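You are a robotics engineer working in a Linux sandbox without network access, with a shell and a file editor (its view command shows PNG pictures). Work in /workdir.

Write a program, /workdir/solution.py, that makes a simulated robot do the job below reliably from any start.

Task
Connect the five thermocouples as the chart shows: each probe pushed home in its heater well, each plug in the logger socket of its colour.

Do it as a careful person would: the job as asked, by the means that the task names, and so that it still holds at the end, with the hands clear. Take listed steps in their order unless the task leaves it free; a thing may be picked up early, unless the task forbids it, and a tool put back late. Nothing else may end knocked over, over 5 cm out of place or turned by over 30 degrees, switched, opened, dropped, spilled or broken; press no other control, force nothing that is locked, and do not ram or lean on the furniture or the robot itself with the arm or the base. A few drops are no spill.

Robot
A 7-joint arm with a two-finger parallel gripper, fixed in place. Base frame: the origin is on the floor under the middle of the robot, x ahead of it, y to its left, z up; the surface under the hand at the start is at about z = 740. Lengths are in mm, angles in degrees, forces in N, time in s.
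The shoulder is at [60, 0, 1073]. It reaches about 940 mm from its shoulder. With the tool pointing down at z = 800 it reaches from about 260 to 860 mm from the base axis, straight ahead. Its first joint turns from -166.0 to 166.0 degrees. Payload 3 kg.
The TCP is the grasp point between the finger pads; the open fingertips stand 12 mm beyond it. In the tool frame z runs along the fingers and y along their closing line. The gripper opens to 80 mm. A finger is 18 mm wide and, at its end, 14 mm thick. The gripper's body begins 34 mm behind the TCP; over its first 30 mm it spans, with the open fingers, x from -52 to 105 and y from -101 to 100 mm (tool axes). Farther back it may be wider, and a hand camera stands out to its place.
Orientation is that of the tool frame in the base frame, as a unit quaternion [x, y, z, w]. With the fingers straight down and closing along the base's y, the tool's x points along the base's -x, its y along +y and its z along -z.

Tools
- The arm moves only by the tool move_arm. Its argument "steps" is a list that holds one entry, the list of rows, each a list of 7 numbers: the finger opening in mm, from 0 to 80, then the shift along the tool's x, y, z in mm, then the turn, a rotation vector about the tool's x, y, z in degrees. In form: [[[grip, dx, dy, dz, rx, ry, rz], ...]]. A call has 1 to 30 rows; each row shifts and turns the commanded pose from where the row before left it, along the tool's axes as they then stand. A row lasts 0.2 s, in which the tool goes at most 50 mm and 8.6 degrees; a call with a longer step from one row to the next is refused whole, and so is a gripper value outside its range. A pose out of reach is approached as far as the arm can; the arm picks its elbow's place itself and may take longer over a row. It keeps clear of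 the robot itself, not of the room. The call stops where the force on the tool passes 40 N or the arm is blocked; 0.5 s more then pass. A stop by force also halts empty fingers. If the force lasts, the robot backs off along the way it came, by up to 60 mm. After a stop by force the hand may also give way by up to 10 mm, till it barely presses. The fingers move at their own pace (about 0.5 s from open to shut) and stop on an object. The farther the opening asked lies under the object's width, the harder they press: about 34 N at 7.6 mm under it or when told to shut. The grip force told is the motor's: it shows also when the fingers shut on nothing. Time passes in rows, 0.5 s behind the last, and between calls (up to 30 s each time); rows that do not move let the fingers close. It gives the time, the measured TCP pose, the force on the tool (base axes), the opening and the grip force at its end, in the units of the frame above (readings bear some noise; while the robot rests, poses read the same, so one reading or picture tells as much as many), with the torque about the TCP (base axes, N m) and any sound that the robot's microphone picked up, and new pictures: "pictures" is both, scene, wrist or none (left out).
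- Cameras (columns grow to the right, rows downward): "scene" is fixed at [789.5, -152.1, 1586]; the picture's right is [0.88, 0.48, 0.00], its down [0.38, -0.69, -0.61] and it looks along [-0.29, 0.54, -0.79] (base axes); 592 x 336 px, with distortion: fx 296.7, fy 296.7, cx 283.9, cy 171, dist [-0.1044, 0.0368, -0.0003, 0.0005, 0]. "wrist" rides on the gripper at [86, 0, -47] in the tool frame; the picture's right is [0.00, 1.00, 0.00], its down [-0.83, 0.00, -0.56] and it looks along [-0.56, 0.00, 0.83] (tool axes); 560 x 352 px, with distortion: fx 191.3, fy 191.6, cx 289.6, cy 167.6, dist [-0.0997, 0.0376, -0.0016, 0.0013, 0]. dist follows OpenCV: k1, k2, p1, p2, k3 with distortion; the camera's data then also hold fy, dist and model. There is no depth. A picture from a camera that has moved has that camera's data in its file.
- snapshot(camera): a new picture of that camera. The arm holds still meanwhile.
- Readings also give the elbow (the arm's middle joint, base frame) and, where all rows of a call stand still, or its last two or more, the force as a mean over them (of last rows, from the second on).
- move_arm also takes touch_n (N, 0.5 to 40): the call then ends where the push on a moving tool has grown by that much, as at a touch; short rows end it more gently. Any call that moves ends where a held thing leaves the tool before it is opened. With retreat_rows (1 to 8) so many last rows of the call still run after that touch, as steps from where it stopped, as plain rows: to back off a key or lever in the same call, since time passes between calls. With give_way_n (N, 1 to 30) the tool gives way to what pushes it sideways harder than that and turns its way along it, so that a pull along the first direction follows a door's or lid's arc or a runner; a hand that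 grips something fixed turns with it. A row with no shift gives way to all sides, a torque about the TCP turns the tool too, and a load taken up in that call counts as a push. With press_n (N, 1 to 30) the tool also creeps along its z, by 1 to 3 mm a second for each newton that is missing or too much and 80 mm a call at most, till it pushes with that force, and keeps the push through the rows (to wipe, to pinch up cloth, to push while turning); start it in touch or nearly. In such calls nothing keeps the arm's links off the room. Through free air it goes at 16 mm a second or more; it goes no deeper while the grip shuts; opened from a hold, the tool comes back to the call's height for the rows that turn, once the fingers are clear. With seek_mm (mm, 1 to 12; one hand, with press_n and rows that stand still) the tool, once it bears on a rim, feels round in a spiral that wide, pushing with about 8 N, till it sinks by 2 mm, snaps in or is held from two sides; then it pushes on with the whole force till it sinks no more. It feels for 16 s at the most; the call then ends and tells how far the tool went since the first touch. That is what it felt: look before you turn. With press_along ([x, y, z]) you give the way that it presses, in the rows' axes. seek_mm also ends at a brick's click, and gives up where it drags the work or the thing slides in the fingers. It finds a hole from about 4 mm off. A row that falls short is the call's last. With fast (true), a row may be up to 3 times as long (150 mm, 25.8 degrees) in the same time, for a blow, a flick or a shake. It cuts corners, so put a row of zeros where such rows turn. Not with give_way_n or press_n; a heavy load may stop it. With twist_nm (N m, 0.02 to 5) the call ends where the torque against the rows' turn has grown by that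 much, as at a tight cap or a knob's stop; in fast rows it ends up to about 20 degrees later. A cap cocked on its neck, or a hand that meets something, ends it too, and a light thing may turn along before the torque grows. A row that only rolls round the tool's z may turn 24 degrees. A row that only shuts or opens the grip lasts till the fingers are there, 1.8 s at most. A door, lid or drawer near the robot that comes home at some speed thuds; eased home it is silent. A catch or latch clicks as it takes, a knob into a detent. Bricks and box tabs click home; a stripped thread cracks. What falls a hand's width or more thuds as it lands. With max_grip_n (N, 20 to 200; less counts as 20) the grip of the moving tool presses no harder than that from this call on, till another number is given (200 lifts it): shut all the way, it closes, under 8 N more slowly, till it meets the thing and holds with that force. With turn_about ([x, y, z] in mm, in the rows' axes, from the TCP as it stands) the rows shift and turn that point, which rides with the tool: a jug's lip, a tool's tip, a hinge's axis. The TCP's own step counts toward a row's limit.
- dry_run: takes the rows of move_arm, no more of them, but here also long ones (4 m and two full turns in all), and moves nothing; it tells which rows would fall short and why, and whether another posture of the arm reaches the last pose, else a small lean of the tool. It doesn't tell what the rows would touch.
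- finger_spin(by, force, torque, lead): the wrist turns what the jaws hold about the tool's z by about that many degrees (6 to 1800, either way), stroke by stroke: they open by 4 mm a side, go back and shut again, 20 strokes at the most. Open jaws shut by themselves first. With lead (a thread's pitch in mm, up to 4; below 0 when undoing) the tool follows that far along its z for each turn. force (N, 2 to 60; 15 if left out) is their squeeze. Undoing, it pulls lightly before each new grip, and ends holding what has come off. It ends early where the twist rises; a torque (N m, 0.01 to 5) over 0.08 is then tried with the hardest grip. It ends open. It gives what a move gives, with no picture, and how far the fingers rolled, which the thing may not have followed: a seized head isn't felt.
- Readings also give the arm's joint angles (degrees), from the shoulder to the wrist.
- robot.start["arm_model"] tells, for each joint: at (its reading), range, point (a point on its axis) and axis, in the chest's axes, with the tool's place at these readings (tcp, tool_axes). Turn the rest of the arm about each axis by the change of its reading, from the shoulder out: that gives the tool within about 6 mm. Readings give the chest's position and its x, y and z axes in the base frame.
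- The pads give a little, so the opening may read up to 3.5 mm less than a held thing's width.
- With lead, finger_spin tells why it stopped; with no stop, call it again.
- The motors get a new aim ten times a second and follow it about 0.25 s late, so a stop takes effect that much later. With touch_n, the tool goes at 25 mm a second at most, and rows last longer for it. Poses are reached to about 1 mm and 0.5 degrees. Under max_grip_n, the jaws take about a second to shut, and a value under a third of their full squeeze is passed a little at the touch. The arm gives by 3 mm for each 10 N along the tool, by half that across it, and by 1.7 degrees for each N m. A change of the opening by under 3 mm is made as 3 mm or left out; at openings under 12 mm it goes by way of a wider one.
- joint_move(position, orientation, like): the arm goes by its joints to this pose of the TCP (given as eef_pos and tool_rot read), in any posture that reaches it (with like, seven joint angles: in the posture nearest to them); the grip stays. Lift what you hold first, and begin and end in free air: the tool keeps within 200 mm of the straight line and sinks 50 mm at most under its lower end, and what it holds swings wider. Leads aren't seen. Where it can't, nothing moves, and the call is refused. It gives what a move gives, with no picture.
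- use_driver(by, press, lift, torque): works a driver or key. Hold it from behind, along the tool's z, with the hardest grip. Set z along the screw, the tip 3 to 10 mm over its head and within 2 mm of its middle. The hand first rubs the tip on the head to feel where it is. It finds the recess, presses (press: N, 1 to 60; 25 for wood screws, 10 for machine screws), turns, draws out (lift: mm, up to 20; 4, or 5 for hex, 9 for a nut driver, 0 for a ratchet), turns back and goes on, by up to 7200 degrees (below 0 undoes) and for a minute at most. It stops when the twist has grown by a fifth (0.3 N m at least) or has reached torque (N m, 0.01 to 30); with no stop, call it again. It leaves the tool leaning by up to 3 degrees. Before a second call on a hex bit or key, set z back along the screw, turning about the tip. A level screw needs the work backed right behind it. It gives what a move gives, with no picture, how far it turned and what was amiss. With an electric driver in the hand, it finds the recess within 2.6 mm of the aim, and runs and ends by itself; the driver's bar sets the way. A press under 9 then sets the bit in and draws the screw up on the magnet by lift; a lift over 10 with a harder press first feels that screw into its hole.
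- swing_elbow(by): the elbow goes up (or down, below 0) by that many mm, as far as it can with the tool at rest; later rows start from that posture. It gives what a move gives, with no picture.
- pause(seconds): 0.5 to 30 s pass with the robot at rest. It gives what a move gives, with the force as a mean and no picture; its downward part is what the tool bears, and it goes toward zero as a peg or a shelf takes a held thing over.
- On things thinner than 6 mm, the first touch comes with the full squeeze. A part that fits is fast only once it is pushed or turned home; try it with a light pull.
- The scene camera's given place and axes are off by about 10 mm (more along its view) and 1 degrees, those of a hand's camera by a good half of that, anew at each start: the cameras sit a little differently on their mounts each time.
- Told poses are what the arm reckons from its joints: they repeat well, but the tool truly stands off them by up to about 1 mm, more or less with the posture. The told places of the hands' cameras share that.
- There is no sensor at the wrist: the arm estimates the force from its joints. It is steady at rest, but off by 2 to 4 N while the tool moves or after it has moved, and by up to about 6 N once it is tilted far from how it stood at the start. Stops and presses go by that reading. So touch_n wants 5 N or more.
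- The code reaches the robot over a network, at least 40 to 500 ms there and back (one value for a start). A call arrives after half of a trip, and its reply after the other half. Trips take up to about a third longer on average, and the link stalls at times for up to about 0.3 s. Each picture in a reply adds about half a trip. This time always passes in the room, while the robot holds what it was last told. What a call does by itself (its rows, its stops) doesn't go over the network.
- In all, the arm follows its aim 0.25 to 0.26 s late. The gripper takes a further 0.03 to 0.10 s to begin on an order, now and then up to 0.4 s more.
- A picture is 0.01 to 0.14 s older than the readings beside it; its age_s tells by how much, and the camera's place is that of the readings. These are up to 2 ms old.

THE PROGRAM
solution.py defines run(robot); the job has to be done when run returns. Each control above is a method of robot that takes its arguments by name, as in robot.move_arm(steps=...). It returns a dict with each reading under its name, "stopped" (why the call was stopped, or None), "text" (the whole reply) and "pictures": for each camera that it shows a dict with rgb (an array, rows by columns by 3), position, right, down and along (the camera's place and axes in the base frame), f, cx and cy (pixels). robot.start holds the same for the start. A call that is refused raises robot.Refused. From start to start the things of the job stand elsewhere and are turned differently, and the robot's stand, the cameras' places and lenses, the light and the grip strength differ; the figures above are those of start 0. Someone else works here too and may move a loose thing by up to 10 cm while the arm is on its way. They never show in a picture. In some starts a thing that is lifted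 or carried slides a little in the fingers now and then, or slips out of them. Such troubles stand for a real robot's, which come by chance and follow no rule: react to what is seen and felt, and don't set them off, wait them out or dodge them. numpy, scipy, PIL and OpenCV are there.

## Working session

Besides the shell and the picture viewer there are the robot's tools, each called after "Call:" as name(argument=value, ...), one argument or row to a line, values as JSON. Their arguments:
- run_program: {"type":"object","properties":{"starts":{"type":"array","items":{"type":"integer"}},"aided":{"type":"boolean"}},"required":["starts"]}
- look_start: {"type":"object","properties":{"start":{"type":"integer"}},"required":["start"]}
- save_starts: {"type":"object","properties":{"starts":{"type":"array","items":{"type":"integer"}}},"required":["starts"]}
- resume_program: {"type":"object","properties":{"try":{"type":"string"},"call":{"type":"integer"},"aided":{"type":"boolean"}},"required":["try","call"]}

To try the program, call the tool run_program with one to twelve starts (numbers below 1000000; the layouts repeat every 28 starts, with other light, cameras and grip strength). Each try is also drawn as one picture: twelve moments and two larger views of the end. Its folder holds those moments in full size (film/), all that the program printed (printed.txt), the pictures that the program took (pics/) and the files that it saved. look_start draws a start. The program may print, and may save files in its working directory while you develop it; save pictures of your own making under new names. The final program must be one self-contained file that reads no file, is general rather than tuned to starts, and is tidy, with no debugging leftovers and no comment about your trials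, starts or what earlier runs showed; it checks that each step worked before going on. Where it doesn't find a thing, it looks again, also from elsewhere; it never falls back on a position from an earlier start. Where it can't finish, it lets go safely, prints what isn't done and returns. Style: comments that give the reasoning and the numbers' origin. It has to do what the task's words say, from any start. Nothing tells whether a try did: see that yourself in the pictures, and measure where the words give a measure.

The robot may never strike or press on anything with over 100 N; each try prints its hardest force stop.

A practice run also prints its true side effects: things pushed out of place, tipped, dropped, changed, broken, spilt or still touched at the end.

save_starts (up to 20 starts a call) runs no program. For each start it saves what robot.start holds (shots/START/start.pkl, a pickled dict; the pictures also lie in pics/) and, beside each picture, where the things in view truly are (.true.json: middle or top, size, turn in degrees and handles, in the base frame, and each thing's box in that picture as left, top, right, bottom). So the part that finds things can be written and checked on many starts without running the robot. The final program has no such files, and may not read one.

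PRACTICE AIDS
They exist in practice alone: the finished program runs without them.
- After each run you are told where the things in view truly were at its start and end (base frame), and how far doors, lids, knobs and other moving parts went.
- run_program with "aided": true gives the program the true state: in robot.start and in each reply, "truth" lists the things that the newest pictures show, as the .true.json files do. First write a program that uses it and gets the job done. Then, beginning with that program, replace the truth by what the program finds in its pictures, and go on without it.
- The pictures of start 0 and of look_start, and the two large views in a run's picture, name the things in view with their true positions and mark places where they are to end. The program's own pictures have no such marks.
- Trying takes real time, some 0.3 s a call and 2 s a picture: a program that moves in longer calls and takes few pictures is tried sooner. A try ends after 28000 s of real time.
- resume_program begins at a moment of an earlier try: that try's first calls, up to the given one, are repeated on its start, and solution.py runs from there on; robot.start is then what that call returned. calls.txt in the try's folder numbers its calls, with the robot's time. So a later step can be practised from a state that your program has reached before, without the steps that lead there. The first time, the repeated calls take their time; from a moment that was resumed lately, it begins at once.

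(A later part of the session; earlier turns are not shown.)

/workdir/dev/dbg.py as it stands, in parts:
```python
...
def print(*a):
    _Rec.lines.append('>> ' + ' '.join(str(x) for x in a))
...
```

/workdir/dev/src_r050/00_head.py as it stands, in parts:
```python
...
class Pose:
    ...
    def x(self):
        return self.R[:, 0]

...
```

Call:
run_program(
  starts=[191,701,702,703,705,706,709,710,711,712,713,723],
  aided=true,
)

```text
start 191: the program ran to its end; ended at 1984 s after 748 calls; force stops 1, the hardest at 40 N; side effects: none; picture: runs/052_start191/film.png
truly, at the start (base frame, mm): yellow thermocouple lead middle [698.0, 251.0, 742.0]; thermocouple plug middle [793.0, 350.0, 746.0], turned -54.0 degrees; thermocouple probe middle [822.0, 317.0, 747.0], turned -53.0 degrees; black thermocouple lead middle [207.0, 422.0, 741.0]; thermocouple plug middle [327.0, 488.0, 746.0], turned -52.0 degrees; thermocouple probe middle [303.0, 526.0, 747.0], turned -52.0 degrees; blue thermocouple lead middle [189.0, 704.0, 742.0]; thermocouple plug middle [309.0, 768.0, 746.0], turned -53.0 degrees; thermocouple probe middle [287.0, 806.0, 747.0], turned -53.0 degrees; purple thermocouple lead middle [602.0, 165.0, 743.0]; thermocouple plug middle [661.0, 289.0, 746.0], turned -34.0 degrees; thermocouple probe middle [697.0, 267.0, 747.0], turned -35.0 degrees; orange thermocouple lead middle [269.0, 657.0, 742.0]; thermocouple plug middle [404.0, 680.0, 746.0], turned -72.0 degrees; thermocouple probe middle [395.0, 723.0, 747.0], turned -72.0 degrees
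truly, at the end (base frame, mm): yellow thermocouple lead middle [512.0, 367.0, 813.0]; thermocouple plug middle [396.0, 430.0, 776.0], turned -45.0 degrees; thermocouple probe middle [597.0, 439.0, 837.0], turned 58.0 degrees; black thermocouple lead middle [423.0, 495.0, 813.0]; thermocouple plug middle [430.0, 397.0, 776.0], turned -45.0 degrees; thermocouple probe middle [509.0, 528.0, 837.0], turned 138.0 degrees; blue thermocouple lead middle [527.0, 358.0, 828.0]; thermocouple plug middle [463.0, 364.0, 776.0], turned -45.0 degrees; thermocouple probe middle [627.0, 409.0, 837.0], turned 37.0 degrees; purple thermocouple lead middle [490.0, 410.0, 835.0]; thermocouple plug middle [496.0, 331.0, 776.0], turned -45.0 degrees; thermocouple probe middle [538.0, 499.0, 837.0], turned 50.0 degrees; orange thermocouple lead middle [491.0, 385.0, 829.0]; thermocouple plug middle [529.0, 297.0, 776.0], turned -45.0 degrees; thermocouple probe middle [568.0, 469.0, 837.0], turned 135.0 degrees
>> All five thermocouples are connected. real 3665

start 701: the program ran to its end; ended at 948 s after 313 calls; force stops 1, the hardest at 47 N; side effects: none; picture: runs/052_start701/film.png
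truly, at the start (base frame, mm): yellow thermocouple lead middle [569.0, 83.0, 742.0]; thermocouple plug middle [610.0, 213.0, 746.0], turned -27.0 degrees; thermocouple probe middle [652.0, 198.0, 747.0], turned -27.0 degrees; black thermocouple lead middle [151.0, 481.0, 741.0]; thermocouple plug middle [271.0, 547.0, 746.0], turned -52.0 degrees; thermocouple probe middle [247.0, 585.0, 747.0], turned -52.0 degrees; blue thermocouple lead middle [99.0, 676.0, 742.0]; thermocouple plug middle [200.0, 766.0, 746.0], turned -39.0 degrees; thermocouple probe middle [169.0, 798.0, 747.0], turned -39.0 degrees; purple thermocouple lead middle [533.0, 274.0, 742.0]; thermocouple plug middle [623.0, 376.0, 746.0], turned -50.0 degrees; thermocouple probe middle [655.0, 345.0, 747.0], turned -50.0 degrees; orange thermocouple lead middle [246.0, 667.0, 742.0]; thermocouple plug middle [339.0, 769.0, 746.0], turned -29.0 degrees; thermocouple probe middle [303.0, 795.0, 747.0], turned -29.0 degrees
truly, at the end (base frame, mm): yellow thermocouple lead middle [428.0, 452.0, 817.0]; thermocouple plug middle [325.0, 501.0, 776.0], turned -45.0 degrees; thermocouple probe middle [527.0, 510.0, 837.0], turned 131.0 degrees; black thermocouple lead middle [411.0, 482.0, 844.0]; thermocouple plug middle [359.0, 468.0, 776.0], turned -45.0 degrees; thermocouple probe middle [438.0, 599.0, 837.0], turned 137.0 degrees; blue thermocouple lead middle [485.0, 415.0, 822.0]; thermocouple plug middle [392.0, 435.0, 776.0], turned -45.0 degrees; thermocouple probe middle [557.0, 480.0, 837.0], turned 135.0 degrees; purple thermocouple lead middle [401.0, 502.0, 823.0]; thermocouple plug middle [425.0, 401.0, 776.0], turned -45.0 degrees; thermocouple probe middle [467.0, 569.0, 837.0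], turned 137.0 degrees; orange thermocouple lead middle [419.0, 474.0, 821.0]; thermocouple plug middle [459.0, 368.0, 776.0], turned -45.0 degrees; thermocouple probe middle [497.0, 540.0, 837.0], turned 165.0 degrees
>> All five thermocouples are connected. real 1691

start 702: the program ran to its end; ended at 1355 s after 414 calls; force stops 0; side effects: none; picture: runs/052_start702/film.png
truly, at the start (base frame, mm): yellow thermocouple lead middle [776.0, 121.0, 742.0]; thermocouple plug middle [821.0, 250.0, 746.0], turned -29.0 degrees; thermocouple probe middle [862.0, 233.0, 747.0], turned -29.0 degrees; black thermocouple lead middle [350.0, 470.0, 742.0]; thermocouple plug middle [462.0, 549.0, 746.0], turned -46.0 degrees; thermocouple probe middle [434.0, 584.0, 747.0], turned -46.0 degrees; blue thermocouple lead middle [139.0, 640.0, 742.0]; thermocouple plug middle [271.0, 675.0, 746.0], turned -66.0 degrees; thermocouple probe middle [258.0, 717.0, 747.0], turned -66.0 degrees; purple thermocouple lead middle [681.0, 254.0, 742.0]; thermocouple plug middle [782.0, 345.0, 746.0], turned -57.0 degrees; thermocouple probe middle [810.0, 311.0, 747.0], turned -57.0 degrees; orange thermocouple lead middle [286.0, 629.0, 742.0]; thermocouple plug middle [420.0, 649.0, 746.0], turned -75.0 degrees; thermocouple probe middle [414.0, 693.0, 747.0], turned -75.0 degrees
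truly, at the end (base frame, mm): yellow thermocouple lead middle [573.0, 384.0, 818.0]; thermocouple plug middle [467.0, 430.0, 776.0], turned -45.0 degrees; thermocouple probe middle [668.0, 439.0, 837.0], turned 103.0 degrees; black thermocouple lead middle [478.0, 494.0, 814.0]; thermocouple plug middle [500.0, 397.0, 776.0], turned -45.0 degrees; thermocouple probe middle [579.0, 529.0, 837.0], turned 163.0 degrees; blue thermocouple lead middle [625.0, 344.0, 822.0]; thermocouple plug middle [533.0, 364.0, 776.0], turned -45.0 degrees; thermocouple probe middle [698.0, 410.0, 837.0], turned 141.0 degrees; purple thermocouple lead middle [537.0, 431.0, 823.0]; thermocouple plug middle [567.0, 331.0, 776.0], turned -45.0 degrees; thermocouple probe middle [609.0, 499.0, 837.0], turned 159.0 degrees; orange thermocouple lead middle [558.0, 401.0, 819.0]; thermocouple plug middle [600.0, 297.0, 776.0], turned -45.0 degrees; thermocouple probe middle [638.0, 469.0, 837.0], turned 167.0 degrees
>> All five thermocouples are connected. real 2265

start 703: the program ran to its end; ended at 1126 s after 391 calls; force stops 0; side effects: none; picture: runs/052_start703/film.png
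truly, at the start (base frame, mm): yellow thermocouple lead middle [821.0, 126.0, 742.0]; thermocouple plug middle [870.0, 254.0, 746.0], turned -30.0 degrees; thermocouple probe middle [910.0, 236.0, 747.0], turned -30.0 degrees; black thermocouple lead middle [352.0, 429.0, 742.0]; thermocouple plug middle [454.0, 520.0, 746.0], turned -39.0 degrees; thermocouple probe middle [423.0, 552.0, 747.0], turned -39.0 degrees; blue thermocouple lead middle [394.0, 699.0, 742.0]; thermocouple plug middle [529.0, 719.0, 746.0], turned -72.0 degrees; thermocouple probe middle [521.0, 762.0, 747.0], turned -72.0 degrees; purple thermocouple lead middle [634.0, 228.0, 742.0]; thermocouple plug middle [745.0, 308.0, 746.0], turned -64.0 degrees; thermocouple probe middle [769.0, 270.0, 747.0], turned -64.0 degrees; orange thermocouple lead middle [204.0, 548.0, 740.0]; thermocouple plug middle [335.0, 587.0, 746.0], turned -64.0 degrees; thermocouple probe middle [320.0, 629.0, 747.0], turned -64.0 degrees
truly, at the end (base frame, mm): yellow thermocouple lead middle [606.0, 418.0, 817.0]; thermocouple plug middle [502.0, 466.0, 776.0], turned -45.0 degrees; thermocouple probe middle [704.0, 475.0, 837.0], turned 135.0 degrees; black thermocouple lead middle [516.0, 529.0, 812.0]; thermocouple plug middle [535.0, 432.0, 776.0], turned -45.0 degrees; thermocouple probe middle [615.0, 564.0, 837.0], turned 169.0 degrees; blue thermocouple lead middle [647.0, 390.0, 821.0]; thermocouple plug middle [569.0, 399.0, 776.0], turned -45.0 degrees; thermocouple probe middle [733.0, 445.0, 837.0], turned 137.0 degrees; purple thermocouple lead middle [578.0, 467.0, 824.0]; thermocouple plug middle [602.0, 366.0, 776.0], turned -45.0 degrees; thermocouple probe middle [644.0, 534.0,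 837.0], turned 136.0 degrees; orange thermocouple lead middle [602.0, 419.0, 829.0]; thermocouple plug middle [635.0, 333.0, 776.0], turned -45.0 degrees; thermocouple probe middle [674.0, 504.0, 837.0], turned 164.0 degrees
>> All five thermocouples are connected. real 1950

start 705: the program ran to its end; ended at 1050 s after 349 calls; force stops 0; side effects: none; picture: runs/052_start705/film.png
truly, at the start (base frame, mm): yellow thermocouple lead middle [575.0, 83.0, 742.0]; thermocouple plug middle [687.0, 161.0, 746.0], turned -64.0 degrees; thermocouple probe middle [711.0, 123.0, 747.0], turned -64.0 degrees; black thermocouple lead middle [302.0, 444.0, 742.0]; thermocouple plug middle [394.0, 545.0, 746.0], turned -33.0 degrees; thermocouple probe middle [360.0, 574.0, 747.0], turned -33.0 degrees; blue thermocouple lead middle [119.0, 630.0, 742.0]; thermocouple plug middle [237.0, 698.0, 746.0], turned -51.0 degrees; thermocouple probe middle [213.0, 735.0, 747.0], turned -51.0 degrees; purple thermocouple lead middle [451.0, 83.0, 739.0]; thermocouple plug middle [540.0, 186.0, 746.0], turned -50.0 degrees; thermocouple probe middle [572.0, 156.0, 747.0], turned -50.0 degrees; orange thermocouple lead middle [122.0, 468.0, 742.0]; thermocouple plug middle [240.0, 537.0, 746.0], turned -50.0 degrees; thermocouple probe middle [216.0, 574.0, 747.0], turned -50.0 degrees
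truly, at the end (base frame, mm): yellow thermocouple lead middle [465.0, 351.0, 816.0]; thermocouple plug middle [361.0, 395.0, 776.0], turned -45.0 degrees; thermocouple probe middle [562.0, 404.0, 837.0], turned 136.0 degrees; black thermocouple lead middle [386.0, 455.0, 801.0]; thermocouple plug middle [394.0, 362.0, 776.0], turned -45.0 degrees; thermocouple probe middle [473.0, 493.0, 837.0], turned 136.0 degrees; blue thermocouple lead middle [484.0, 373.0, 829.0]; thermocouple plug middle [427.0, 329.0, 776.0], turned -45.0 degrees; thermocouple probe middle [592.0, 374.0, 837.0], turned 134.0 degrees; purple thermocouple lead middle [435.0, 395.0, 822.0]; thermocouple plug middle [460.0, 296.0, 776.0], turned -45.0 degrees; thermocouple probe middle [503.0, 463.0, 837.0], turned 138.0 degrees; orange thermocouple lead middle [465.0, 351.0, 821.0]; thermocouple plug middle [494.0, 262.0, 776.0], turned -45.0 degrees; thermocouple probe middle [532.0, 434.0, 837.0], turned 136.0 degrees
>> All five thermocouples are connected. real 1795

start 706: the program ran to its end; ended at 1162 s after 382 calls; force stops 0; side effects: none; picture: runs/052_start706/film.png
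truly, at the start (base frame, mm): yellow thermocouple lead middle [710.0, 232.0, 742.0]; thermocouple plug middle [806.0, 332.0, 746.0], turned -58.0 degrees; thermocouple probe middle [833.0, 297.0, 747.0], turned -58.0 degrees; black thermocouple lead middle [256.0, 401.0, 742.0]; thermocouple plug middle [340.0, 510.0, 746.0], turned -29.0 degrees; thermocouple probe middle [304.0, 535.0, 747.0], turned -29.0 degrees; blue thermocouple lead middle [215.0, 701.0, 742.0]; thermocouple plug middle [335.0, 766.0, 746.0], turned -53.0 degrees; thermocouple probe middle [312.0, 804.0, 747.0], turned -53.0 degrees; purple thermocouple lead middle [581.0, 162.0, 742.0]; thermocouple plug middle [638.0, 286.0, 746.0], turned -34.0 degrees; thermocouple probe middle [677.0, 266.0, 747.0], turned -34.0 degrees; orange thermocouple lead middle [306.0, 594.0, 742.0]; thermocouple plug middle [435.0, 638.0, 746.0], turned -62.0 degrees; thermocouple probe middle [419.0, 679.0, 747.0], turned -62.0 degrees
truly, at the end (base frame, mm): yellow thermocouple lead middle [515.0, 375.0, 813.0]; thermocouple plug middle [396.0, 430.0, 776.0], turned -45.0 degrees; thermocouple probe middle [597.0, 439.0, 837.0], turned 105.0 degrees; black thermocouple lead middle [496.0, 413.0, 841.0]; thermocouple plug middle [429.0, 397.0, 776.0], turned -45.0 degrees; thermocouple probe middle [508.0, 529.0, 837.0], turned 138.0 degrees; blue thermocouple lead middle [535.0, 363.0, 824.0]; thermocouple plug middle [462.0, 364.0, 776.0], turned -45.0 degrees; thermocouple probe middle [627.0, 410.0, 837.0], turned 140.0 degrees; purple thermocouple lead middle [473.0, 427.0, 823.0]; thermocouple plug middle [496.0, 331.0, 776.0], turned -45.0 degrees; thermocouple probe middle [538.0, 499.0,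 837.0], turned 133.0 degrees; orange thermocouple lead middle [491.0, 405.0, 821.0]; thermocouple plug middle [529.0, 297.0, 776.0], turned -45.0 degrees; thermocouple probe middle [568.0, 469.0, 837.0], turned 137.0 degrees
>> All five thermocouples are connected. real 2005

start 709: the program ran to its end; ended at 1015 s after 322 calls; force stops 0; side effects: none; picture: runs/052_start709/film.png
truly, at the start (base frame, mm): yellow thermocouple lead middle [746.0, 220.0, 742.0]; thermocouple plug middle [824.0, 332.0, 746.0], turned -69.0 degrees; thermocouple probe middle [845.0, 292.0, 747.0], turned -69.0 degrees; black thermocouple lead middle [355.0, 281.0, 742.0]; thermocouple plug middle [402.0, 409.0, 746.0], turned -11.0 degrees; thermocouple probe middle [360.0, 423.0, 747.0], turned -11.0 degrees; blue thermocouple lead middle [167.0, 551.0, 742.0]; thermocouple plug middle [263.0, 648.0, 746.0], turned -35.0 degrees; thermocouple probe middle [230.0, 678.0, 747.0], turned -35.0 degrees; purple thermocouple lead middle [572.0, 167.0, 742.0]; thermocouple plug middle [688.0, 239.0, 746.0], turned -67.0 degrees; thermocouple probe middle [710.0, 201.0, 747.0], turned -67.0 degrees; orange thermocouple lead middle [376.0, 580.0, 742.0]; thermocouple plug middle [458.0, 689.0, 746.0], turned -28.0 degrees; thermocouple probe middle [422.0, 714.0, 747.0], turned -28.0 degrees
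truly, at the end (base frame, mm): yellow thermocouple lead middle [551.0, 340.0, 814.0]; thermocouple plug middle [432.0, 395.0, 776.0], turned -45.0 degrees; thermocouple probe middle [633.0, 404.0, 837.0], turned 75.0 degrees; black thermocouple lead middle [533.0, 378.0, 838.0]; thermocouple plug middle [465.0, 361.0, 776.0], turned -45.0 degrees; thermocouple probe middle [544.0, 493.0, 837.0], turned 139.0 degrees; blue thermocouple lead middle [586.0, 314.0, 821.0]; thermocouple plug middle [498.0, 328.0, 776.0], turned -45.0 degrees; thermocouple probe middle [663.0, 374.0, 837.0], turned 139.0 degrees; purple thermocouple lead middle [512.0, 401.0, 822.0]; thermocouple plug middle [532.0, 295.0, 776.0], turned -45.0 degrees; thermocouple probe middle [574.0, 463.0, 837.0], turned 135.0 degrees; orange thermocouple lead middle [527.0, 372.0, 819.0]; thermocouple plug middle [565.0, 262.0, 776.0], turned -45.0 degrees; thermocouple probe middle [603.0, 434.0, 837.0], turned 167.0 degrees
>> All five thermocouples are connected. real 1768

start 710: the program ran to its end; ended at 883 s after 262 calls; force stops 0; side effects: none; picture: runs/052_start710/film.png
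truly, at the start (base frame, mm): yellow thermocouple lead middle [822.0, 17.0, 742.0]; thermocouple plug middle [833.0, 153.0, 746.0], turned -14.0 degrees; thermocouple probe middle [877.0, 147.0, 747.0], turned -14.0 degrees; black thermocouple lead middle [413.0, 431.0, 742.0]; thermocouple plug middle [507.0, 530.0, 746.0], turned -34.0 degrees; thermocouple probe middle [473.0, 559.0, 747.0], turned -34.0 degrees; blue thermocouple lead middle [257.0, 581.0, 742.0]; thermocouple plug middle [344.0, 686.0, 746.0], turned -31.0 degrees; thermocouple probe middle [308.0, 712.0, 747.0], turned -31.0 degrees; purple thermocouple lead middle [667.0, 172.0, 742.0]; thermocouple plug middle [777.0, 253.0, 746.0], turned -63.0 degrees; thermocouple probe middle [802.0, 216.0, 747.0], turned -63.0 degrees; orange thermocouple lead middle [301.0, 518.0, 742.0]; thermocouple plug middle [421.0, 582.0, 746.0], turned -53.0 degrees; thermocouple probe middle [398.0, 621.0, 747.0], turned -53.0 degrees
truly, at the end (base frame, mm): yellow thermocouple lead middle [642.0, 383.0, 817.0]; thermocouple plug middle [538.0, 430.0, 776.0], turned -45.0 degrees; thermocouple probe middle [739.0, 439.0, 837.0], turned 130.0 degrees; black thermocouple lead middle [567.0, 494.0, 803.0]; thermocouple plug middle [571.0, 397.0, 776.0], turned -45.0 degrees; thermocouple probe middle [650.0, 528.0, 837.0], turned 135.0 degrees; blue thermocouple lead middle [696.0, 344.0, 822.0]; thermocouple plug middle [604.0, 364.0, 776.0], turned -45.0 degrees; thermocouple probe middle [769.0, 409.0, 837.0], turned 136.0 degrees; purple thermocouple lead middle [692.0, 364.0, 836.0]; thermocouple plug middle [637.0, 331.0, 776.0], turned -45.0 degrees; thermocouple probe middle [680.0, 499.0, 837.0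], turned 135.0 degrees; orange thermocouple lead middle [637.0, 384.0, 830.0]; thermocouple plug middle [671.0, 297.0, 776.0], turned -45.0 degrees; thermocouple probe middle [709.0, 469.0, 837.0], turned 142.0 degrees
>> All five thermocouples are connected. real 1536

start 711: the program ran to its end; ended at 1487 s after 465 calls; force stops 0; side effects: none; picture: runs/052_start711/film.png
truly, at the start (base frame, mm): yellow thermocouple lead middle [565.0, 130.0, 742.0]; thermocouple plug middle [659.0, 229.0, 746.0], turned -53.0 degrees; thermocouple probe middle [690.0, 198.0, 747.0], turned -53.0 degrees; black thermocouple lead middle [256.0, 416.0, 742.0]; thermocouple plug middle [304.0, 544.0, 746.0], turned -12.0 degrees; thermocouple probe middle [262.0, 557.0, 747.0], turned -12.0 degrees; blue thermocouple lead middle [47.0, 613.0, 742.0]; thermocouple plug middle [159.0, 692.0, 746.0], turned -46.0 degrees; thermocouple probe middle [132.0, 727.0, 747.0], turned -46.0 degrees; purple thermocouple lead middle [517.0, 262.0, 742.0]; thermocouple plug middle [628.0, 342.0, 746.0], turned -64.0 degrees; thermocouple probe middle [652.0, 304.0, 747.0], turned -64.0 degrees; orange thermocouple lead middle [274.0, 621.0, 742.0]; thermocouple plug middle [402.0, 671.0, 746.0], turned -55.0 degrees; thermocouple probe middle [381.0, 710.0, 747.0], turned -55.0 degrees
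truly, at the end (base frame, mm): yellow thermocouple lead middle [464.0, 417.0, 817.0]; thermocouple plug middle [361.0, 466.0, 776.0], turned -45.0 degrees; thermocouple probe middle [562.0, 474.0, 837.0], turned 127.0 degrees; black thermocouple lead middle [387.0, 497.0, 832.0]; thermocouple plug middle [394.0, 432.0, 776.0], turned -45.0 degrees; thermocouple probe middle [473.0, 563.0, 837.0], turned 142.0 degrees; blue thermocouple lead middle [521.0, 376.0, 821.0]; thermocouple plug middle [427.0, 399.0, 776.0], turned -45.0 degrees; thermocouple probe middle [592.0, 445.0, 837.0], turned 136.0 degrees; purple thermocouple lead middle [433.0, 467.0, 823.0]; thermocouple plug middle [461.0, 366.0, 776.0], turned -45.0 degrees; thermocouple probe middle [503.0, 534.0, 837.0], turned 135.0 degrees; orange thermocouple lead middle [442.0, 430.0, 820.0]; thermocouple plug middle [494.0, 333.0, 776.0], turned -45.0 degrees; thermocouple probe middle [532.0, 504.0, 837.0], turned -174.0 degrees
>> All five thermocouples are connected. real 2351

start 712: the program ran to its end; ended at 1619 s after 578 calls; force stops 1, the hardest at 42 N; side effects: none; picture: runs/052_start712/film.png
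truly, at the start (base frame, mm): yellow thermocouple lead middle [782.0, 29.0, 742.0]; thermocouple plug middle [790.0, 165.0, 746.0], turned -12.0 degrees; thermocouple probe middle [834.0, 161.0, 747.0], turned -12.0 degrees; black thermocouple lead middle [334.0, 420.0, 742.0]; thermocouple plug middle [435.0, 512.0, 746.0], turned -38.0 degrees; thermocouple probe middle [406.0, 542.0, 747.0], turned -42.0 degrees; blue thermocouple lead middle [233.0, 538.0, 742.0]; thermocouple plug middle [287.0, 663.0, 746.0], turned -14.0 degrees; thermocouple probe middle [246.0, 678.0, 747.0], turned -14.0 degrees; purple thermocouple lead middle [756.0, 190.0, 742.0]; thermocouple plug middle [794.0, 321.0, 746.0], turned -25.0 degrees; thermocouple probe middle [836.0, 307.0, 747.0], turned -25.0 degrees; orange thermocouple lead middle [365.0, 554.0, 742.0]; thermocouple plug middle [487.0, 617.0, 746.0], turned -54.0 degrees; thermocouple probe middle [465.0, 655.0, 747.0], turned -54.0 degrees
truly, at the end (base frame, mm): yellow thermocouple lead middle [571.0, 382.0, 815.0]; thermocouple plug middle [467.0, 430.0, 776.0], turned -45.0 degrees; thermocouple probe middle [668.0, 439.0, 837.0], turned 136.0 degrees; black thermocouple lead middle [504.0, 462.0, 819.0]; thermocouple plug middle [500.0, 397.0, 776.0], turned -44.0 degrees; thermocouple probe middle [579.0, 528.0, 837.0], turned 135.0 degrees; blue thermocouple lead middle [628.0, 339.0, 822.0]; thermocouple plug middle [533.0, 364.0, 776.0], turned -45.0 degrees; thermocouple probe middle [698.0, 410.0, 837.0], turned 136.0 degrees; purple thermocouple lead middle [619.0, 361.0, 843.0]; thermocouple plug middle [567.0, 331.0, 776.0], turned -45.0 degrees; thermocouple probe middle [609.0, 499.0, 837.0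], turned 136.0 degrees; orange thermocouple lead middle [603.0, 371.0, 828.0]; thermocouple plug middle [600.0, 297.0, 776.0], turned -45.0 degrees; thermocouple probe middle [638.0, 469.0, 837.0], turned -161.0 degrees
>> All five thermocouples are connected. real 2792

start 713: the program ran to its end; ended at 945 s after 296 calls; force stops 0; side effects: none; picture: runs/052_start713/film.png
truly, at the start (base frame, mm): yellow thermocouple lead middle [688.0, 205.0, 744.0]; thermocouple plug middle [801.0, 278.0, 746.0], turned -59.0 degrees; thermocouple probe middle [825.0, 242.0, 747.0], turned -69.0 degrees; black thermocouple lead middle [378.0, 603.0, 742.0]; thermocouple plug middle [502.0, 662.0, 746.0], turned -55.0 degrees; thermocouple probe middle [481.0, 701.0, 747.0], turned -55.0 degrees; blue thermocouple lead middle [133.0, 745.0, 742.0]; thermocouple plug middle [270.0, 741.0, 746.0], turned -82.0 degrees; thermocouple probe middle [269.0, 786.0, 747.0], turned -82.0 degrees; purple thermocouple lead middle [644.0, 226.0, 742.0]; thermocouple plug middle [716.0, 342.0, 746.0], turned -43.0 degrees; thermocouple probe middle [752.0, 316.0, 747.0], turned -45.0 degrees; orange thermocouple lead middle [280.0, 604.0, 742.0]; thermocouple plug middle [384.0, 692.0, 746.0], turned -41.0 degrees; thermocouple probe middle [354.0, 724.0, 747.0], turned -41.0 degrees
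truly, at the end (base frame, mm): yellow thermocouple lead middle [574.0, 455.0, 815.0]; thermocouple plug middle [467.0, 501.0, 776.0], turned -45.0 degrees; thermocouple probe middle [668.0, 510.0, 837.0], turned 134.0 degrees; black thermocouple lead middle [498.0, 544.0, 811.0]; thermocouple plug middle [500.0, 468.0, 776.0], turned -45.0 degrees; thermocouple probe middle [579.0, 599.0, 837.0], turned 135.0 degrees; blue thermocouple lead middle [625.0, 414.0, 823.0]; thermocouple plug middle [533.0, 434.0, 776.0], turned -45.0 degrees; thermocouple probe middle [698.0, 480.0, 837.0], turned 136.0 degrees; purple thermocouple lead middle [626.0, 441.0, 825.0]; thermocouple plug middle [567.0, 401.0, 776.0], turned -45.0 degrees; thermocouple probe middle [609.0, 569.0, 837.0], turned 133.0 degrees; orange thermocouple lead middle [570.0, 454.0, 833.0]; thermocouple plug middle [600.0, 368.0, 776.0], turned -45.0 degrees; thermocouple probe middle [639.0, 540.0, 837.0], turned 134.0 degrees
>> All five thermocouples are connected. real 1729

start 723: the program ran to its end; ended at 1105 s after 354 calls; force stops 0; side effects: none; picture: runs/052_start723/film.png
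truly, at the start (base frame, mm): yellow thermocouple lead middle [698.0, 251.0, 742.0]; thermocouple plug middle [793.0, 350.0, 746.0], turned -54.0 degrees; thermocouple probe middle [822.0, 317.0, 747.0], turned -53.0 degrees; black thermocouple lead middle [207.0, 422.0, 741.0]; thermocouple plug middle [327.0, 488.0, 746.0], turned -52.0 degrees; thermocouple probe middle [303.0, 526.0, 747.0], turned -52.0 degrees; blue thermocouple lead middle [189.0, 704.0, 742.0]; thermocouple plug middle [309.0, 768.0, 746.0], turned -53.0 degrees; thermocouple probe middle [287.0, 806.0, 747.0], turned -53.0 degrees; purple thermocouple lead middle [602.0, 165.0, 743.0]; thermocouple plug middle [661.0, 289.0, 746.0], turned -34.0 degrees; thermocouple probe middle [697.0, 267.0, 747.0], turned -35.0 degrees; orange thermocouple lead middle [269.0, 657.0, 742.0]; thermocouple plug middle [404.0, 680.0, 746.0], turned -72.0 degrees; thermocouple probe middle [395.0, 723.0, 747.0], turned -72.0 degrees
truly, at the end (base frame, mm): yellow thermocouple lead middle [514.0, 374.0, 813.0]; thermocouple plug middle [396.0, 430.0, 776.0], turned -45.0 degrees; thermocouple probe middle [598.0, 439.0, 837.0], turned 104.0 degrees; black thermocouple lead middle [413.0, 496.0, 810.0]; thermocouple plug middle [429.0, 397.0, 776.0], turned -45.0 degrees; thermocouple probe middle [508.0, 528.0, 837.0], turned 139.0 degrees; blue thermocouple lead middle [539.0, 359.0, 822.0]; thermocouple plug middle [463.0, 364.0, 776.0], turned -45.0 degrees; thermocouple probe middle [627.0, 410.0, 837.0], turned 131.0 degrees; purple thermocouple lead middle [472.0, 427.0, 823.0]; thermocouple plug middle [496.0, 331.0, 776.0], turned -45.0 degrees; thermocouple probe middle [538.0, 499.0,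 837.0], turned 135.0 degrees; orange thermocouple lead middle [491.0, 405.0, 821.0]; thermocouple plug middle [529.0, 297.0, 776.0], turned -45.0 degrees; thermocouple probe middle [568.0, 469.0, 837.0], turned 154.0 degrees
>> All five thermocouples are connected. real 1921
```

```bash
cd /workdir/dev; mkdir -p src_r052; cp ../src/*.py src_r052/; for s in 191 701 702 703 705 706 709 710 711 712 713 723; do echo "== $s"; grep -E '^(yellow|black|blue|purple|orange|while|Giving|looking)' ../runs/052_start$s/trace.txt ../runs/052_start$s/printed.txt -h | cut -c1-110 | sort | uniq -c; done; grep -n '>>' ../runs/052_start191/trace.txt | awk '/purple plug/{f=1} f' | head -60 | cut -c1-190
```

```text
== 191
== 701
== 702
== 703
== 705
== 706
== 709
== 710
== 711
== 712
== 713
== 723
109:>> == purple plug [  71. -194.    6.] 11 0.89 free 200.0 T[-1 -3  0] y-34.0 t90
115:>> shift [ -80. -160.    6.] 0.0 w 34.0
117:>> hover 0.78 [-1.  -0.3 -0.1] -0.4
122:>> held T[ 0 -3  0] y-33.0 t90
131:>> == purple plug [ -78. -156.    6.] 22 0.89 free 200.0 T[-2 -2 -1] y-23.0 t90
134:>> hover 0.86 [ 0.3 -0.1 -0.1] -0.2
139:>> held T[-2 -1  1] y-22.0 t90
141:>> held T[-1 -1  0] y-45.0 t90
145:>> entered 0 0 7.4 [-6.9 -2.6 -2.2]
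147:>> pushed -1.9 [-5.2 -2.  -1. ] snap
149:>> pushed -5.2 [-4.1 -2.4 -2. ] snap
152:>> out 0.0 T[ 1 -2  0] y-45.0 t91
156:>> == purple park [  71. -236.    7.] 6 0.92 free 200.0 gap 3
162:>> shift [  20. -320.    7.] 0.0 w 14.0
164:>> hover 0.74 [ 0.5  0.2 -0.2] -0.1
169:>> held T[-2 -2  1] y-38.0 t90
180:>> == orange plug [167. 266.   6.] -26 0.9 free 200.0 T[ 1 -1 -1] y-72.0 t90
183:>> hover 0.86 [-0.1 -0.3  0.1] -0.2
188:>> held T[ 1 -1  0] y-72.0 t90
191:>> held T[ 1 -1 -3] y-45.0 t97
195:>> entered 0 0 3.7 [-0.7 -0.7  1. ]
199:>> entered -2 0 2.4 [ 0.1  0.1 -1.5]
203:>> entered 2 0 0.1 [-1.5  0.9 -0.4]
207:>> entered -4 0 1.2 [-1.2 -0.5 -0.3]
211:>> entered 4 0 0.3 [-2.3 -1.3 -1.7]
215:>> entered -4.5 0 2.3 [-1.9 -0.9 -0.5]
219:>> entered -6 0 0.4 [-0.  -0.4 -0.4]
223:>> entered 6 0 0.6 [-2.5  0.6 -1.6]
227:>> entered -1 1.7 -0.1 [-0.8  0.1 -1.1]
231:>> entered -1 -1.7 2.9 [-0.8 -0.2 -0.6]
235:>> entered 1 1.7 0.2 [-1.4  0.3 -1.1]
239:>> entered 1 -1.7 0.3 [-1.7  0.7 -0.9]
243:>> entered -8 0 0.8 [-0.1  1.7 -0.1]
247:>> entered 8 0 1.2 [-2.8  1.6 -1. ]
251:>> entered -10 0 1.3 [-0.6 -0.1  0.7]
255:>> entered 10 0 1.9 [-3.5 -0.2 -1.6]
258:>> orange plug: it does not go in
268:>> == orange plug [167. 267.   6.] -23 0.9 free 200.0 T[ 1 -2  0] y-68.0 t88
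271:>> hover 0.86 [ 0.2 -0.6  0.1] 0.4
276:>> held T[0 0 0] y-68.0 t88
279:>> held T[-1 -1  0] y-45.0 t88
283:>> entered 0 0 4.1 [-0.6  0.6 -0.5]
287:>> entered -2 0 5.4 [-2.  -0.4 -1.2]
289:>> pushed 5.9 [-2.5 -0.5 -0.1] 
291:>> pushed -9.5 [-2.9 -1.5 -2. ] snap
294:>> out 0.0 T[ 0 -2  0] y-45.0 t91
298:>> == orange park [107. 201.   7.] 27 0.92 free 200.0 gap 46
302:>> == blue plug [162. 393.   6.] -8 0.86 free 200.0 T[ 0 -1  0] y-53.0 t90
305:>> hover 0.74 [ 0.3 -0.1 -0.2] -0.0
310:>> held T[0 0 0] y-53.0 t90
313:>> held T[ 0 -2  0] y-45.0 t101
317:>> entered 0 0 0.6 [-0.8  0.1 -0.4]
321:>> entered -2 0 1.1 [0.8 0.5 1.2]
325:>> entered 2 0 4.4 [ 0.1  1.6 -1.7]
329:>> entered -4 0 1.8 [0.1 1.3 0.8]
333:>> entered 4 0 5.6 [ 2.3 -0.4 -0.3]
335:>> pushed 6.4 [-3.6 -2.3  1.4] 
337:>> pushed -7.6 [-3.4 -1.5  1. ] snap
340:>> out 0.5 T[ 1 -2  0] y-45.0 t91
344:>> == yellow plug [ 207. -243.    6.] -9 0.9 free 200.0 T[ 0 -2 -1] y-54.0 t90
```

```bash
cd /workdir/dev; for s in 191 701 702 703 705 706 709 710 711 712 713 723; do echo "== $s $(grep -c '>> entered' ../runs/052_start$s/trace.txt)"; grep -E '^>> (yellow|black|blue|purple|orange|while|Giving|looking)' ../runs/052_start$s/trace.txt | cut -c4-110 | uniq -c; done; echo; grep '>>' ../runs/052_start191/trace.txt | awk '/== yellow plug/{f=1} f' | grep -v -E "hover|inspect" | cut -c4-100 | awk '/^entered/{n++; last=$0; next} {if(n) print "  ("n" touches) " last; n=0; print}' | head -120
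```

```text
== 191 96
      1 orange plug: it does not go in
      1 yellow probe: it does not go in
      1 blue probe: it does not go in
      1 blue probe: the hand was stopped in row 5: the held thing left the tool; the commanded pose is now the meas
      1 purple probe: it does not go in
      1 black probe: the hand was stopped in row 3: the held thing left the tool; the commanded pose is now the mea
== 701 11
== 702 31
      1 orange plug: it does not go in
== 703 12
      1 purple plug: the hand was stopped in row 5: the held thing left the tool; the commanded pose is now the mea
== 705 21
== 706 10
== 709 10
== 710 10
== 711 22
      1 orange probe: the arm fell short
== 712 49
      1 blue plug: it does not go in
      1 yellow plug: it is not in its seat
      1 orange probe: it does not go in
== 713 10
== 723 10

== yellow plug [ 207. -243.    6.] -9 0.9 free 200.0 T[ 0 -2 -1] y-54.0 t90
held T[ 0 -1  0] y-54.0 t90
held T[ 1  0 -1] y-45.0 t94
  (1 touches) entered 0 0 5.4 [-0.4  0.1  1.6]
pushed 3.9 [ 4.4 -1.1 -1. ] 
pushed -8.2 [-1.6  0.1 -1.3] snap
out -0.5 T[ 1 -2  0] y-45.0 t90
== yellow probe [ 111. -219.    7.] -40 0.92 free 200.0 T[ 2 -2  0] y-85.0 t90
shift [ -60. -180.    7.] 60.0 w 14.0
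held T[ 1 -1  0] y-85.0 t90
== yellow probe [ -58. -179.    7.] -12 0.91 free 200.0 T[ 0 -3  0] y-57.0 t90
held T[1 2 0] y-48.0 t90
held T[ 1 -1 -1] y106.0 t8
  (16 touches) entered 10 0 -0.8 [-2.5  0.6  1.1]
yellow probe: it does not go in
== yellow probe [ -58. -183.    7.] 34 0.91 free 200.0 T[-2 -2  0] y169.0 t90
held T[-1  1  1] y-11.0 t90
held T[ 0 -2  0] y58.0 t1
  (1 touches) entered 0 0 20.2 [-5.6 -1.4  1.7]
pushed -5.8 [-3.4 -0.3  0.6] snap
out 1.0 T[ 0 -3  0] y58.0 t0
== blue probe [ 78. 338.   7.] 54 0.91 free 200.0 T[ 0 -2  0] y9.0 t90
held T[0 2 0] y9.0 t90
held T[ 2  0 -1] y138.0 t3
  (16 touches) entered 10 0 -0.8 [-3.8 -0.5  3.2]
blue probe: it does not go in
== blue probe [141. -88.  95.] -143 0.87 free 200.0 T[2 2 0] y-7.0 t90
shift [ -0. 220.   7.] 15.0 w 45.0
held T[0 1 1] y-7.0 t90
== blue probe [ -6. 226.   7.] -100 0.83 free 200.0 T[2 0 3] y101.0 t95
blue probe: the hand was stopped in row 5: the held thing left the tool; the commanded pose is no
== blue probe [  3. 228.   7.] -55 0.91 free 200.0 T[2 0 0] y-100.0 t90
held T[0 0 5] y-72.0 t86
held T[ 0 -2  4] y-138.0 t3
  (5 touches) entered 4 0 20.5 [-9.7  0.3 -2.3]
pushed -9.3 [-7.1 -1.7  0.4] snap
out 2.5 T[ 0 -2  0] y-135.0 t1
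side [26, 26]
pressed 872.5 [-2.8 -0.5 28.6] snap
out 0.2 T[ 0 -2  0] y37.0 t1
== orange probe [106. 202.   7.] 27 0.92 free 200.0 T[-1 -2  0] y-19.0 t90
shift [-60. 180.   7.] -45.0 w 14.0
held T[0 0 1] y12.0 t91
== orange probe [-57. 177.   7.] 22 0.92 free 200.0 T[-1 -1  0] y-24.0 t90
shift [-80. 260.   7.] 45.0 w 14.0
held T[ 0 -1  1] y-54.0 t89
== orange probe [-82. 261.  10.] 65 0.92 free 200.0 T[-1 -1 -2] y22.0 t90
held T[-2  2  4] y22.0 t90
held T[-1 -1  3] y140.0 t2
  (5 touches) entered 4 0 20.2 [-6.2 -1.3  0.6]
pushed -2.7 [-5.3 -1.2 -1.9] snap
out 0.2 T[ 0 -2  0] y137.0 t0
== purple probe [  17. -317.    7.] -34 0.91 free 200.0 T[ 1 -2  0] y-78.0 t90
held T[0 1 3] y-79.0 t95
held T[ 0 -1  3] y136.0 t6
  (16 touches) entered 10 0 1.7 [-1.1 -0.5  1.9]
purple probe: it does not go in
== purple probe [   9. -326.    7.] -26 0.91 free 200.0 T[ 1 -2  0] y-71.0 t90
held T[-1  1  1] y-72.0 t90
held T[ 0 -1 -1] y51.0 t1
  (1 touches) entered 0 0 20.3 [-5.2  0.3  2.9]
pushed -0.8 [-2.6 -2.1  5.5] snap
out -0.2 T[ 0 -2  0] y50.0 t0
== black probe [-56. 111.   7.] 17 0.83 free 200.0 T[ 1 -2  0] y-28.0 t90
shift [-60. 180.   7.] -45.0 w 45.0
held T[ 0 -1 -1] y-28.0 t90
black probe: the hand was stopped in row 3: the held thing left the tool; the commanded pose is n
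== black probe [-67. 113.   7.] 13 0.87 free 200.0 T[ 0 -2  0] y-32.0 t90
held T[-1  1  0] y-40.0 t90
held T[-1 -1 -1] y139.0 t2
  (1 touches) entered 0 0 18.6 [-1.2 -1.1  1.1]
pushed -1.8 [-4.4 -0.8  1.2] snap
out -1.0 T[ 0 -3  1] y138.0 t0
out -0.5 T[ 0 -3  1] y138.0 t0
All five thermocouples are connected.
```

```bash
cd /workdir/dev; grep '>>' ../runs/052_start712/trace.txt | awk '/== yellow plug/{f=1} /probe/{f=0} f' | grep -v -E "hover|inspect" | cut -c4-100 | head -50; echo; grep '>>' ../runs/052_start712/trace.txt | awk '/== blue plug/{f=1} /== yellow plug/{f=0} f' | grep -v -E "hover|inspect" | cut -c4-100 | head -40;  echo; grep '>>' ../runs/052_start702/trace.txt | awk '/== orange plug/{f=1} /== (blue|yellow) plug/{f=0} f' | grep -v -E "hover|inspect" | cut -c4-100 | head -32
```

```text
== yellow plug [  25. -324.    7.] 33 0.89 free 200.0 T[ 1  0 -1] y-12.0 t90
held T[ 0  0 -5] y-13.0 t99
held T[ 1  0 -5] y-45.0 t99
entered 0 0 3.9 [ 0.8 -0.9  0.1]
entered -2 0 3.9 [ 1.6  1.4 -1.8]
entered 2 0 1.6 [ 0.7 -1.6 -0.3]
entered -4 0 4.4 [ 3.6 -0.9 -3.8]
entered 4 0 2.4 [ 0.6 -1.7 -1.5]
entered -4.5 0 4.8 [ 0.6 -0.6  0.3]
pushed 9.7 [ 1.8 -1.3 -0.7] 
pushed -9.9 [-3.4 -0.8  1.7] 
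out None T[-20  -5 -27] y-23.0 t79
out None T[-20  -5 -27] y-23.0 t79
out None T[-20  -5 -27] y-23.0 t79
yellow plug: it is not in its seat
== yellow plug [-38.  87.  11.] 21 0.88 free 200.0 T[ 2  1 -2] y-23.0 t79
tow [-148. -108.   12.] [-29. -52.   0.]
== yellow plug [-85.  62.  13.] 66 0.86 free 0.0 T[ 1 -1 -2] y19.0 t76
tow [-129.  -57.   12.] [-21. -56.   0.]
== yellow plug [-95.  41.  12.] 56 0.9 free 200.0 T[ 1  0 -1] y11.0 t79
shift [-120. -140.    6.] 15.0 w 34.0
held T[ 1  1 -1] y15.0 t88
== yellow plug [-121. -137.    7.] 56 0.89 free 200.0 T[ 0  0 -1] y12.0 t90
held T[1 0 0] y12.0 t90
held T[1 0 0] y-45.0 t90
entered 0 0 2.6 [ 1.6 -1.4 -1.4]
entered -2 0 5.1 [ 1.9 -0.5 -2. ]
pushed 4.3 [ 0.4 -1.8 -0.4] 
pushed -4.0 [-3.5 -1.3  0. ] snap
out 0.0 T[2 0 0] y-45.0 t91

== blue plug [ 23. 383.   7.] 30 0.87 free 200.0 T[ 1  1 -1] y-14.0 t90
held T[0 0 0] y-14.0 t90
held T[ 1  0 -3] y-45.0 t87
entered 0 0 0.7 [ 0.1 -0.  -1.8]
entered -2 0 0.5 [ 0.6 -0.  -1.2]
entered 2 0 1.2 [-0.1 -0.4 -2.4]
entered -4 0 1.4 [ 2.5  0.2 -2.2]
entered 4 0 1.4 [ 0.6 -0.3 -0.7]
entered -4.5 0 3.5 [ 0.4  0.1 -0.2]
entered -6 0 3.4 [ 3.   0.9 -1.1]
entered 6 0 2.0 [-0.1 -1.  -1.8]
entered -1 1.7 0.7 [ 0.1 -0.6 -1.3]
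entered -1 -1.7 0.8 [ 1.  -1.1 -1.7]
entered 1 1.7 1.0 [ 1.5 -0.8 -1.6]
entered 1 -1.7 1.0 [ 1.3  0.6 -2.1]
entered -8 0 2.2 [-0.4  0.6 -2. ]
entered 8 0 3.3 [ 0.8 -0.2 -1.3]
entered -10 0 1.1 [ 1.6 -0.5 -2.4]
entered 10 0 3.1 [ 1.  -1.6 -2.9]
blue plug: it does not go in
== blue plug [ 22. 381.   7.] 43 0.88 free 200.0 T[ 1  0 -1] y-2.0 t90
shift [-60. 420.   6.] 0.0 w 34.0
held T[0 0 0] y-2.0 t90
== blue plug [-58. 419.   7.] 52 0.88 free 200.0 T[1 1 0] y7.0 t90
held T[1 0 0] y7.0 t90
held T[1 0 0] y-45.0 t90
entered 0 0 7.0 [-4.4  0.6  0.1]
pushed -0.8 [-2.9  0.5  0.9] snap
pushed -1.8 [-3.   0.4  0.3] snap
out 0.5 T[2 1 0] y-45.0 t90

== orange plug [107. 283.   6.] -30 0.91 free 200.0 T[-2 -1 -1] y-75.0 t90
held T[-1  1  0] y-76.0 t90
held T[ 0  1 -3] y-45.0 t103
entered 0 0 3.8 [ 1.4 -1.4 -1.9]
entered -2 0 1.6 [-3.1 -0.3 -0.9]
entered 2 0 3.8 [-0.2 -0.5 -1.4]
entered -4 0 1.9 [-0.9 -1.7 -0.2]
entered 4 0 1.4 [-0.9 -2.5 -1. ]
entered -4.5 0 3.2 [-0.7 -1.4 -2. ]
entered -6 0 2.5 [-1.8 -0.9 -1.3]
entered 6 0 1.4 [ 0.2 -0.6 -1. ]
entered -1 1.7 1.4 [-1.  -0.3 -1.1]
entered -1 -1.7 1.4 [-0.9 -1.3 -0.6]
entered 1 1.7 4.4 [ 1.6 -4.2 -4.3]
entered 1 -1.7 2.3 [-0.9  0.6 -1. ]
entered -8 0 2.6 [-0.7 -1.4 -0.6]
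entered 8 0 1.8 [ 1.5 -0.8  1.2]
entered -10 0 3.2 [-1.1 -4.5  0.3]
entered 10 0 2.0 [-0.8 -0.4  0.1]
orange plug: it does not go in
== orange plug [108. 284.   6.] -12 0.91 free 200.0 T[-2  0 -1] y-57.0 t90
held T[-1  1 -1] y-57.0 t90
held T[-1  0 -1] y-44.0 t100
entered 0 0 0.4 [-0.9 -2.3  0.2]
entered -2 0 1.0 [-0.6 -0.6 -0.2]
entered 2 0 4.3 [-0.1 -0.5 -2.5]
entered -4 0 1.7 [-0.5 -2.2  0.6]
entered 4 0 6.7 [ 1.4 -0.3 -0.9]
pushed 5.1 [-1.6 -1.4  0.2] 
pushed -1.5 [-0.1 -0.4  0.8] snap
out 0.5 T[-1  0  0] y-45.0 t91
```

```bash
cd /workdir/runs; python3 - <<'EOF'
import glob,re,collections
n=collections.Counter()
for f in sorted(glob.glob('0[345]*_start*/trace.txt')):
    L=[l[3:].strip() for l in open(f) if l.startswith('>> ')]
    what=None
    for i,l in enumerate(L):
        if l.startswith('=='): what=l.split()[2]
        if l.startswith('out') and L[i-1].startswith(('pushed','pressed')):
            snap='snap' in L[i-1]
            n[what,snap]+=1
            if not snap: print(f.split('/')[0],what,'|',' | '.join(x[:38] for x in L[i-3:i+1]))
print(n)
EOF
```

```text
031_start18 None | pushed 3.3 [-1.6  1.  -2.4] | pressed 871.4 [-3.  -3.3 22.4] | pressed 871.2 [-1.7 -2.  29.4] | out 3.2 T[-3  1  1] y-106.0 t0
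031_start18 None | pushed 3.1 [-1.3  2.1  0.1] | pressed 872.2 [-3.4 -2.5 22.2] | pressed 871.7 [-4.5 -2.3 30. ] | out 3.2 T[-3  1  1] y-106.0 t0
033_start11 probe | pushed 3.0 [-3.2 -2.5  0.6] | pressed 856.2 [ 1.  -4.7 21.7] | pressed 855.7 [ 1.6 -3.2 30.5] | out 3.5 T[-3 -1  0] y136.0 t0
033_start11 probe | pressed 855.7 [ 1.6 -3.2 30.5] | out 3.5 T[-3 -1  0] y136.0 t0 | pressed 869.3 [-1.7 -4.6 31. ] | out 3.8 T[-3 -1  0] y33.0 t0
033_start14 probe | pushed 3.9 [-4.3 -1.7 -1.4] | pressed 857.9 [-1.3 -4.8 22. ] | pressed 857.8 [-2.  -6.4 29.4] | out 4.5 T[-3  1 -1] y136.0 t1
038_start119 plug | entered 0 0 6.0 [-4.9 -1.  -4.1] | pushed 3.5 [-0.6 -0.5 -2.1] | pushed 2.7 [ 0.3 -4.5 -2.2] | out 4.0 T[-4  0  0] y-45.0 t91
038_start119 plug | entered 0 0 6.7 [-0.4 -0.1 -3.8] | pushed 4.4 [-1.6 -1.6 -3.7] | pushed 1.6 [ 1.2 -1.6 -3.1] | out 3.5 T[-3  0  0] y-45.0 t91
040_start512 plug | entered 0 0 5.4 [0.6 0.6 0.4] | pushed 6.1 [ 0.6 -0.6  0.4] | pushed 3.0 [ 7.5 -1.6 -1. ] | out 5.0 T[-4 -1  0] y-45.0 t91
040_start512 probe | inspect black probe [1.25, 2.5] | out 3.0 T[ 0 -1  0] y137.0 t0 | pressed 873.5 [ 0.8 -0.5 28.4] | out 0.8 T[ 0 -1  0] y-105.0 t0
040_start521 probe | entered 4 0 7.8 [ 1.3  1.3 -2.3] | entered -4.5 0 14.4 [-0.2 -0.1 -2.4] | pushed -10.4 [-16.3   1.4  -3.3] | out None T[  2  -3 -15] y145.0 t87
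047_start172 probe | pushed 3.0 [-2.9  0.4 -2.3] | pressed 870.7 [-2.7 -3.  22.7] | pressed 870.1 [-1.8 -1.8 30.1] | out 4.5 T[-5 -2  1] y41.0 t1
047_start172 probe | pressed 870.1 [-1.8 -1.8 30.1] | out 4.5 T[-5 -2  1] y41.0 t1 | pressed 868.4 [-2.7 -4.9 30.5] | out 3.5 T[-3 -2  1] y-56.0 t0
047_start172 probe | entered 4 0 -1.8 [ 0.2  0.3 -1.3] | entered -4.5 0 21.9 [-0.3  0.3  0.1] | pushed -12.2 [-16.4   2.2   5.7] | out None T[ 2 -2 27] y-44.0 t84
049_start513 plug | entered 10 0 5.3 [-0.1  1.3 -0.9] | pushed -8.4 [-0.9  1.2 -1. ] | pushed -8.4 [-3.7  1.6  1.2] | out None T[-19   3 -23] y-75.0 t69
049_start513 probe | pushed 11.2 [ 0.9  3.3 -1.1] | pressed 854.9 [-3.8  1.  20.5] | pressed 854.5 [-1.   0.9 31. ] | out 4.2 T[-3  1 -1] y134.0 t1
050_start595 probe | pushed 3.0 [-1.8 -2.5 -0.7] | pressed 856.1 [ 0.1 -5.  20.1] | pressed 850.2 [ 0.5 -3.5 27.5] | out 3.0 T[-3  2 -1] y165.0 t1
050_start595 probe | out 3.0 T[-3  2 -1] y165.0 t1 | side [10, 11] | pressed 862.4 [-1.6 -3.  25.5] | out 3.0 T[-3  1 -1] y66.0 t0
052_start703 plug | entered 0 0 5.9 [-6.5 -2.  -1.7] | pushed 5.2 [-1.7 -2.1 -1.5] | pushed 2.3 [ 5.  -1.1 -2.7] | out 5.0 T[-4 -1 -1] y-45.0 t91
052_start711 plug | entered 0 0 5.7 [ 0.4  0.7 -4.2] | pushed 6.1 [ 0.3  0.8 -4.9] | pushed 2.6 [-1.   1.6 -2.1] | out 3.0 T[-1  0  0] y-45.0 t91
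052_start711 plug | entered -1 1.7 5.7 [-0.6  2.1 -1. ] | pushed 5.8 [-1.5 -0.9 -0.2] | pushed 3.4 [ 1.1  0.5 -0.4] | out 5.0 T[-4  0  0] y-46.0 t91
052_start712 plug | entered -4.5 0 4.8 [ 0.6 -0.6  0.3] | pushed 9.7 [ 1.8 -1.3 -0.7] | pushed -9.9 [-3.4 -0.8  1.7] | out None T[-20  -5 -27] y-23.0 t79
Counter({('probe', True): 290, ('plug', True): 271, ('probe', False): 11, ('plug', False): 8, (None, False): 2, (None, True): 1})
```

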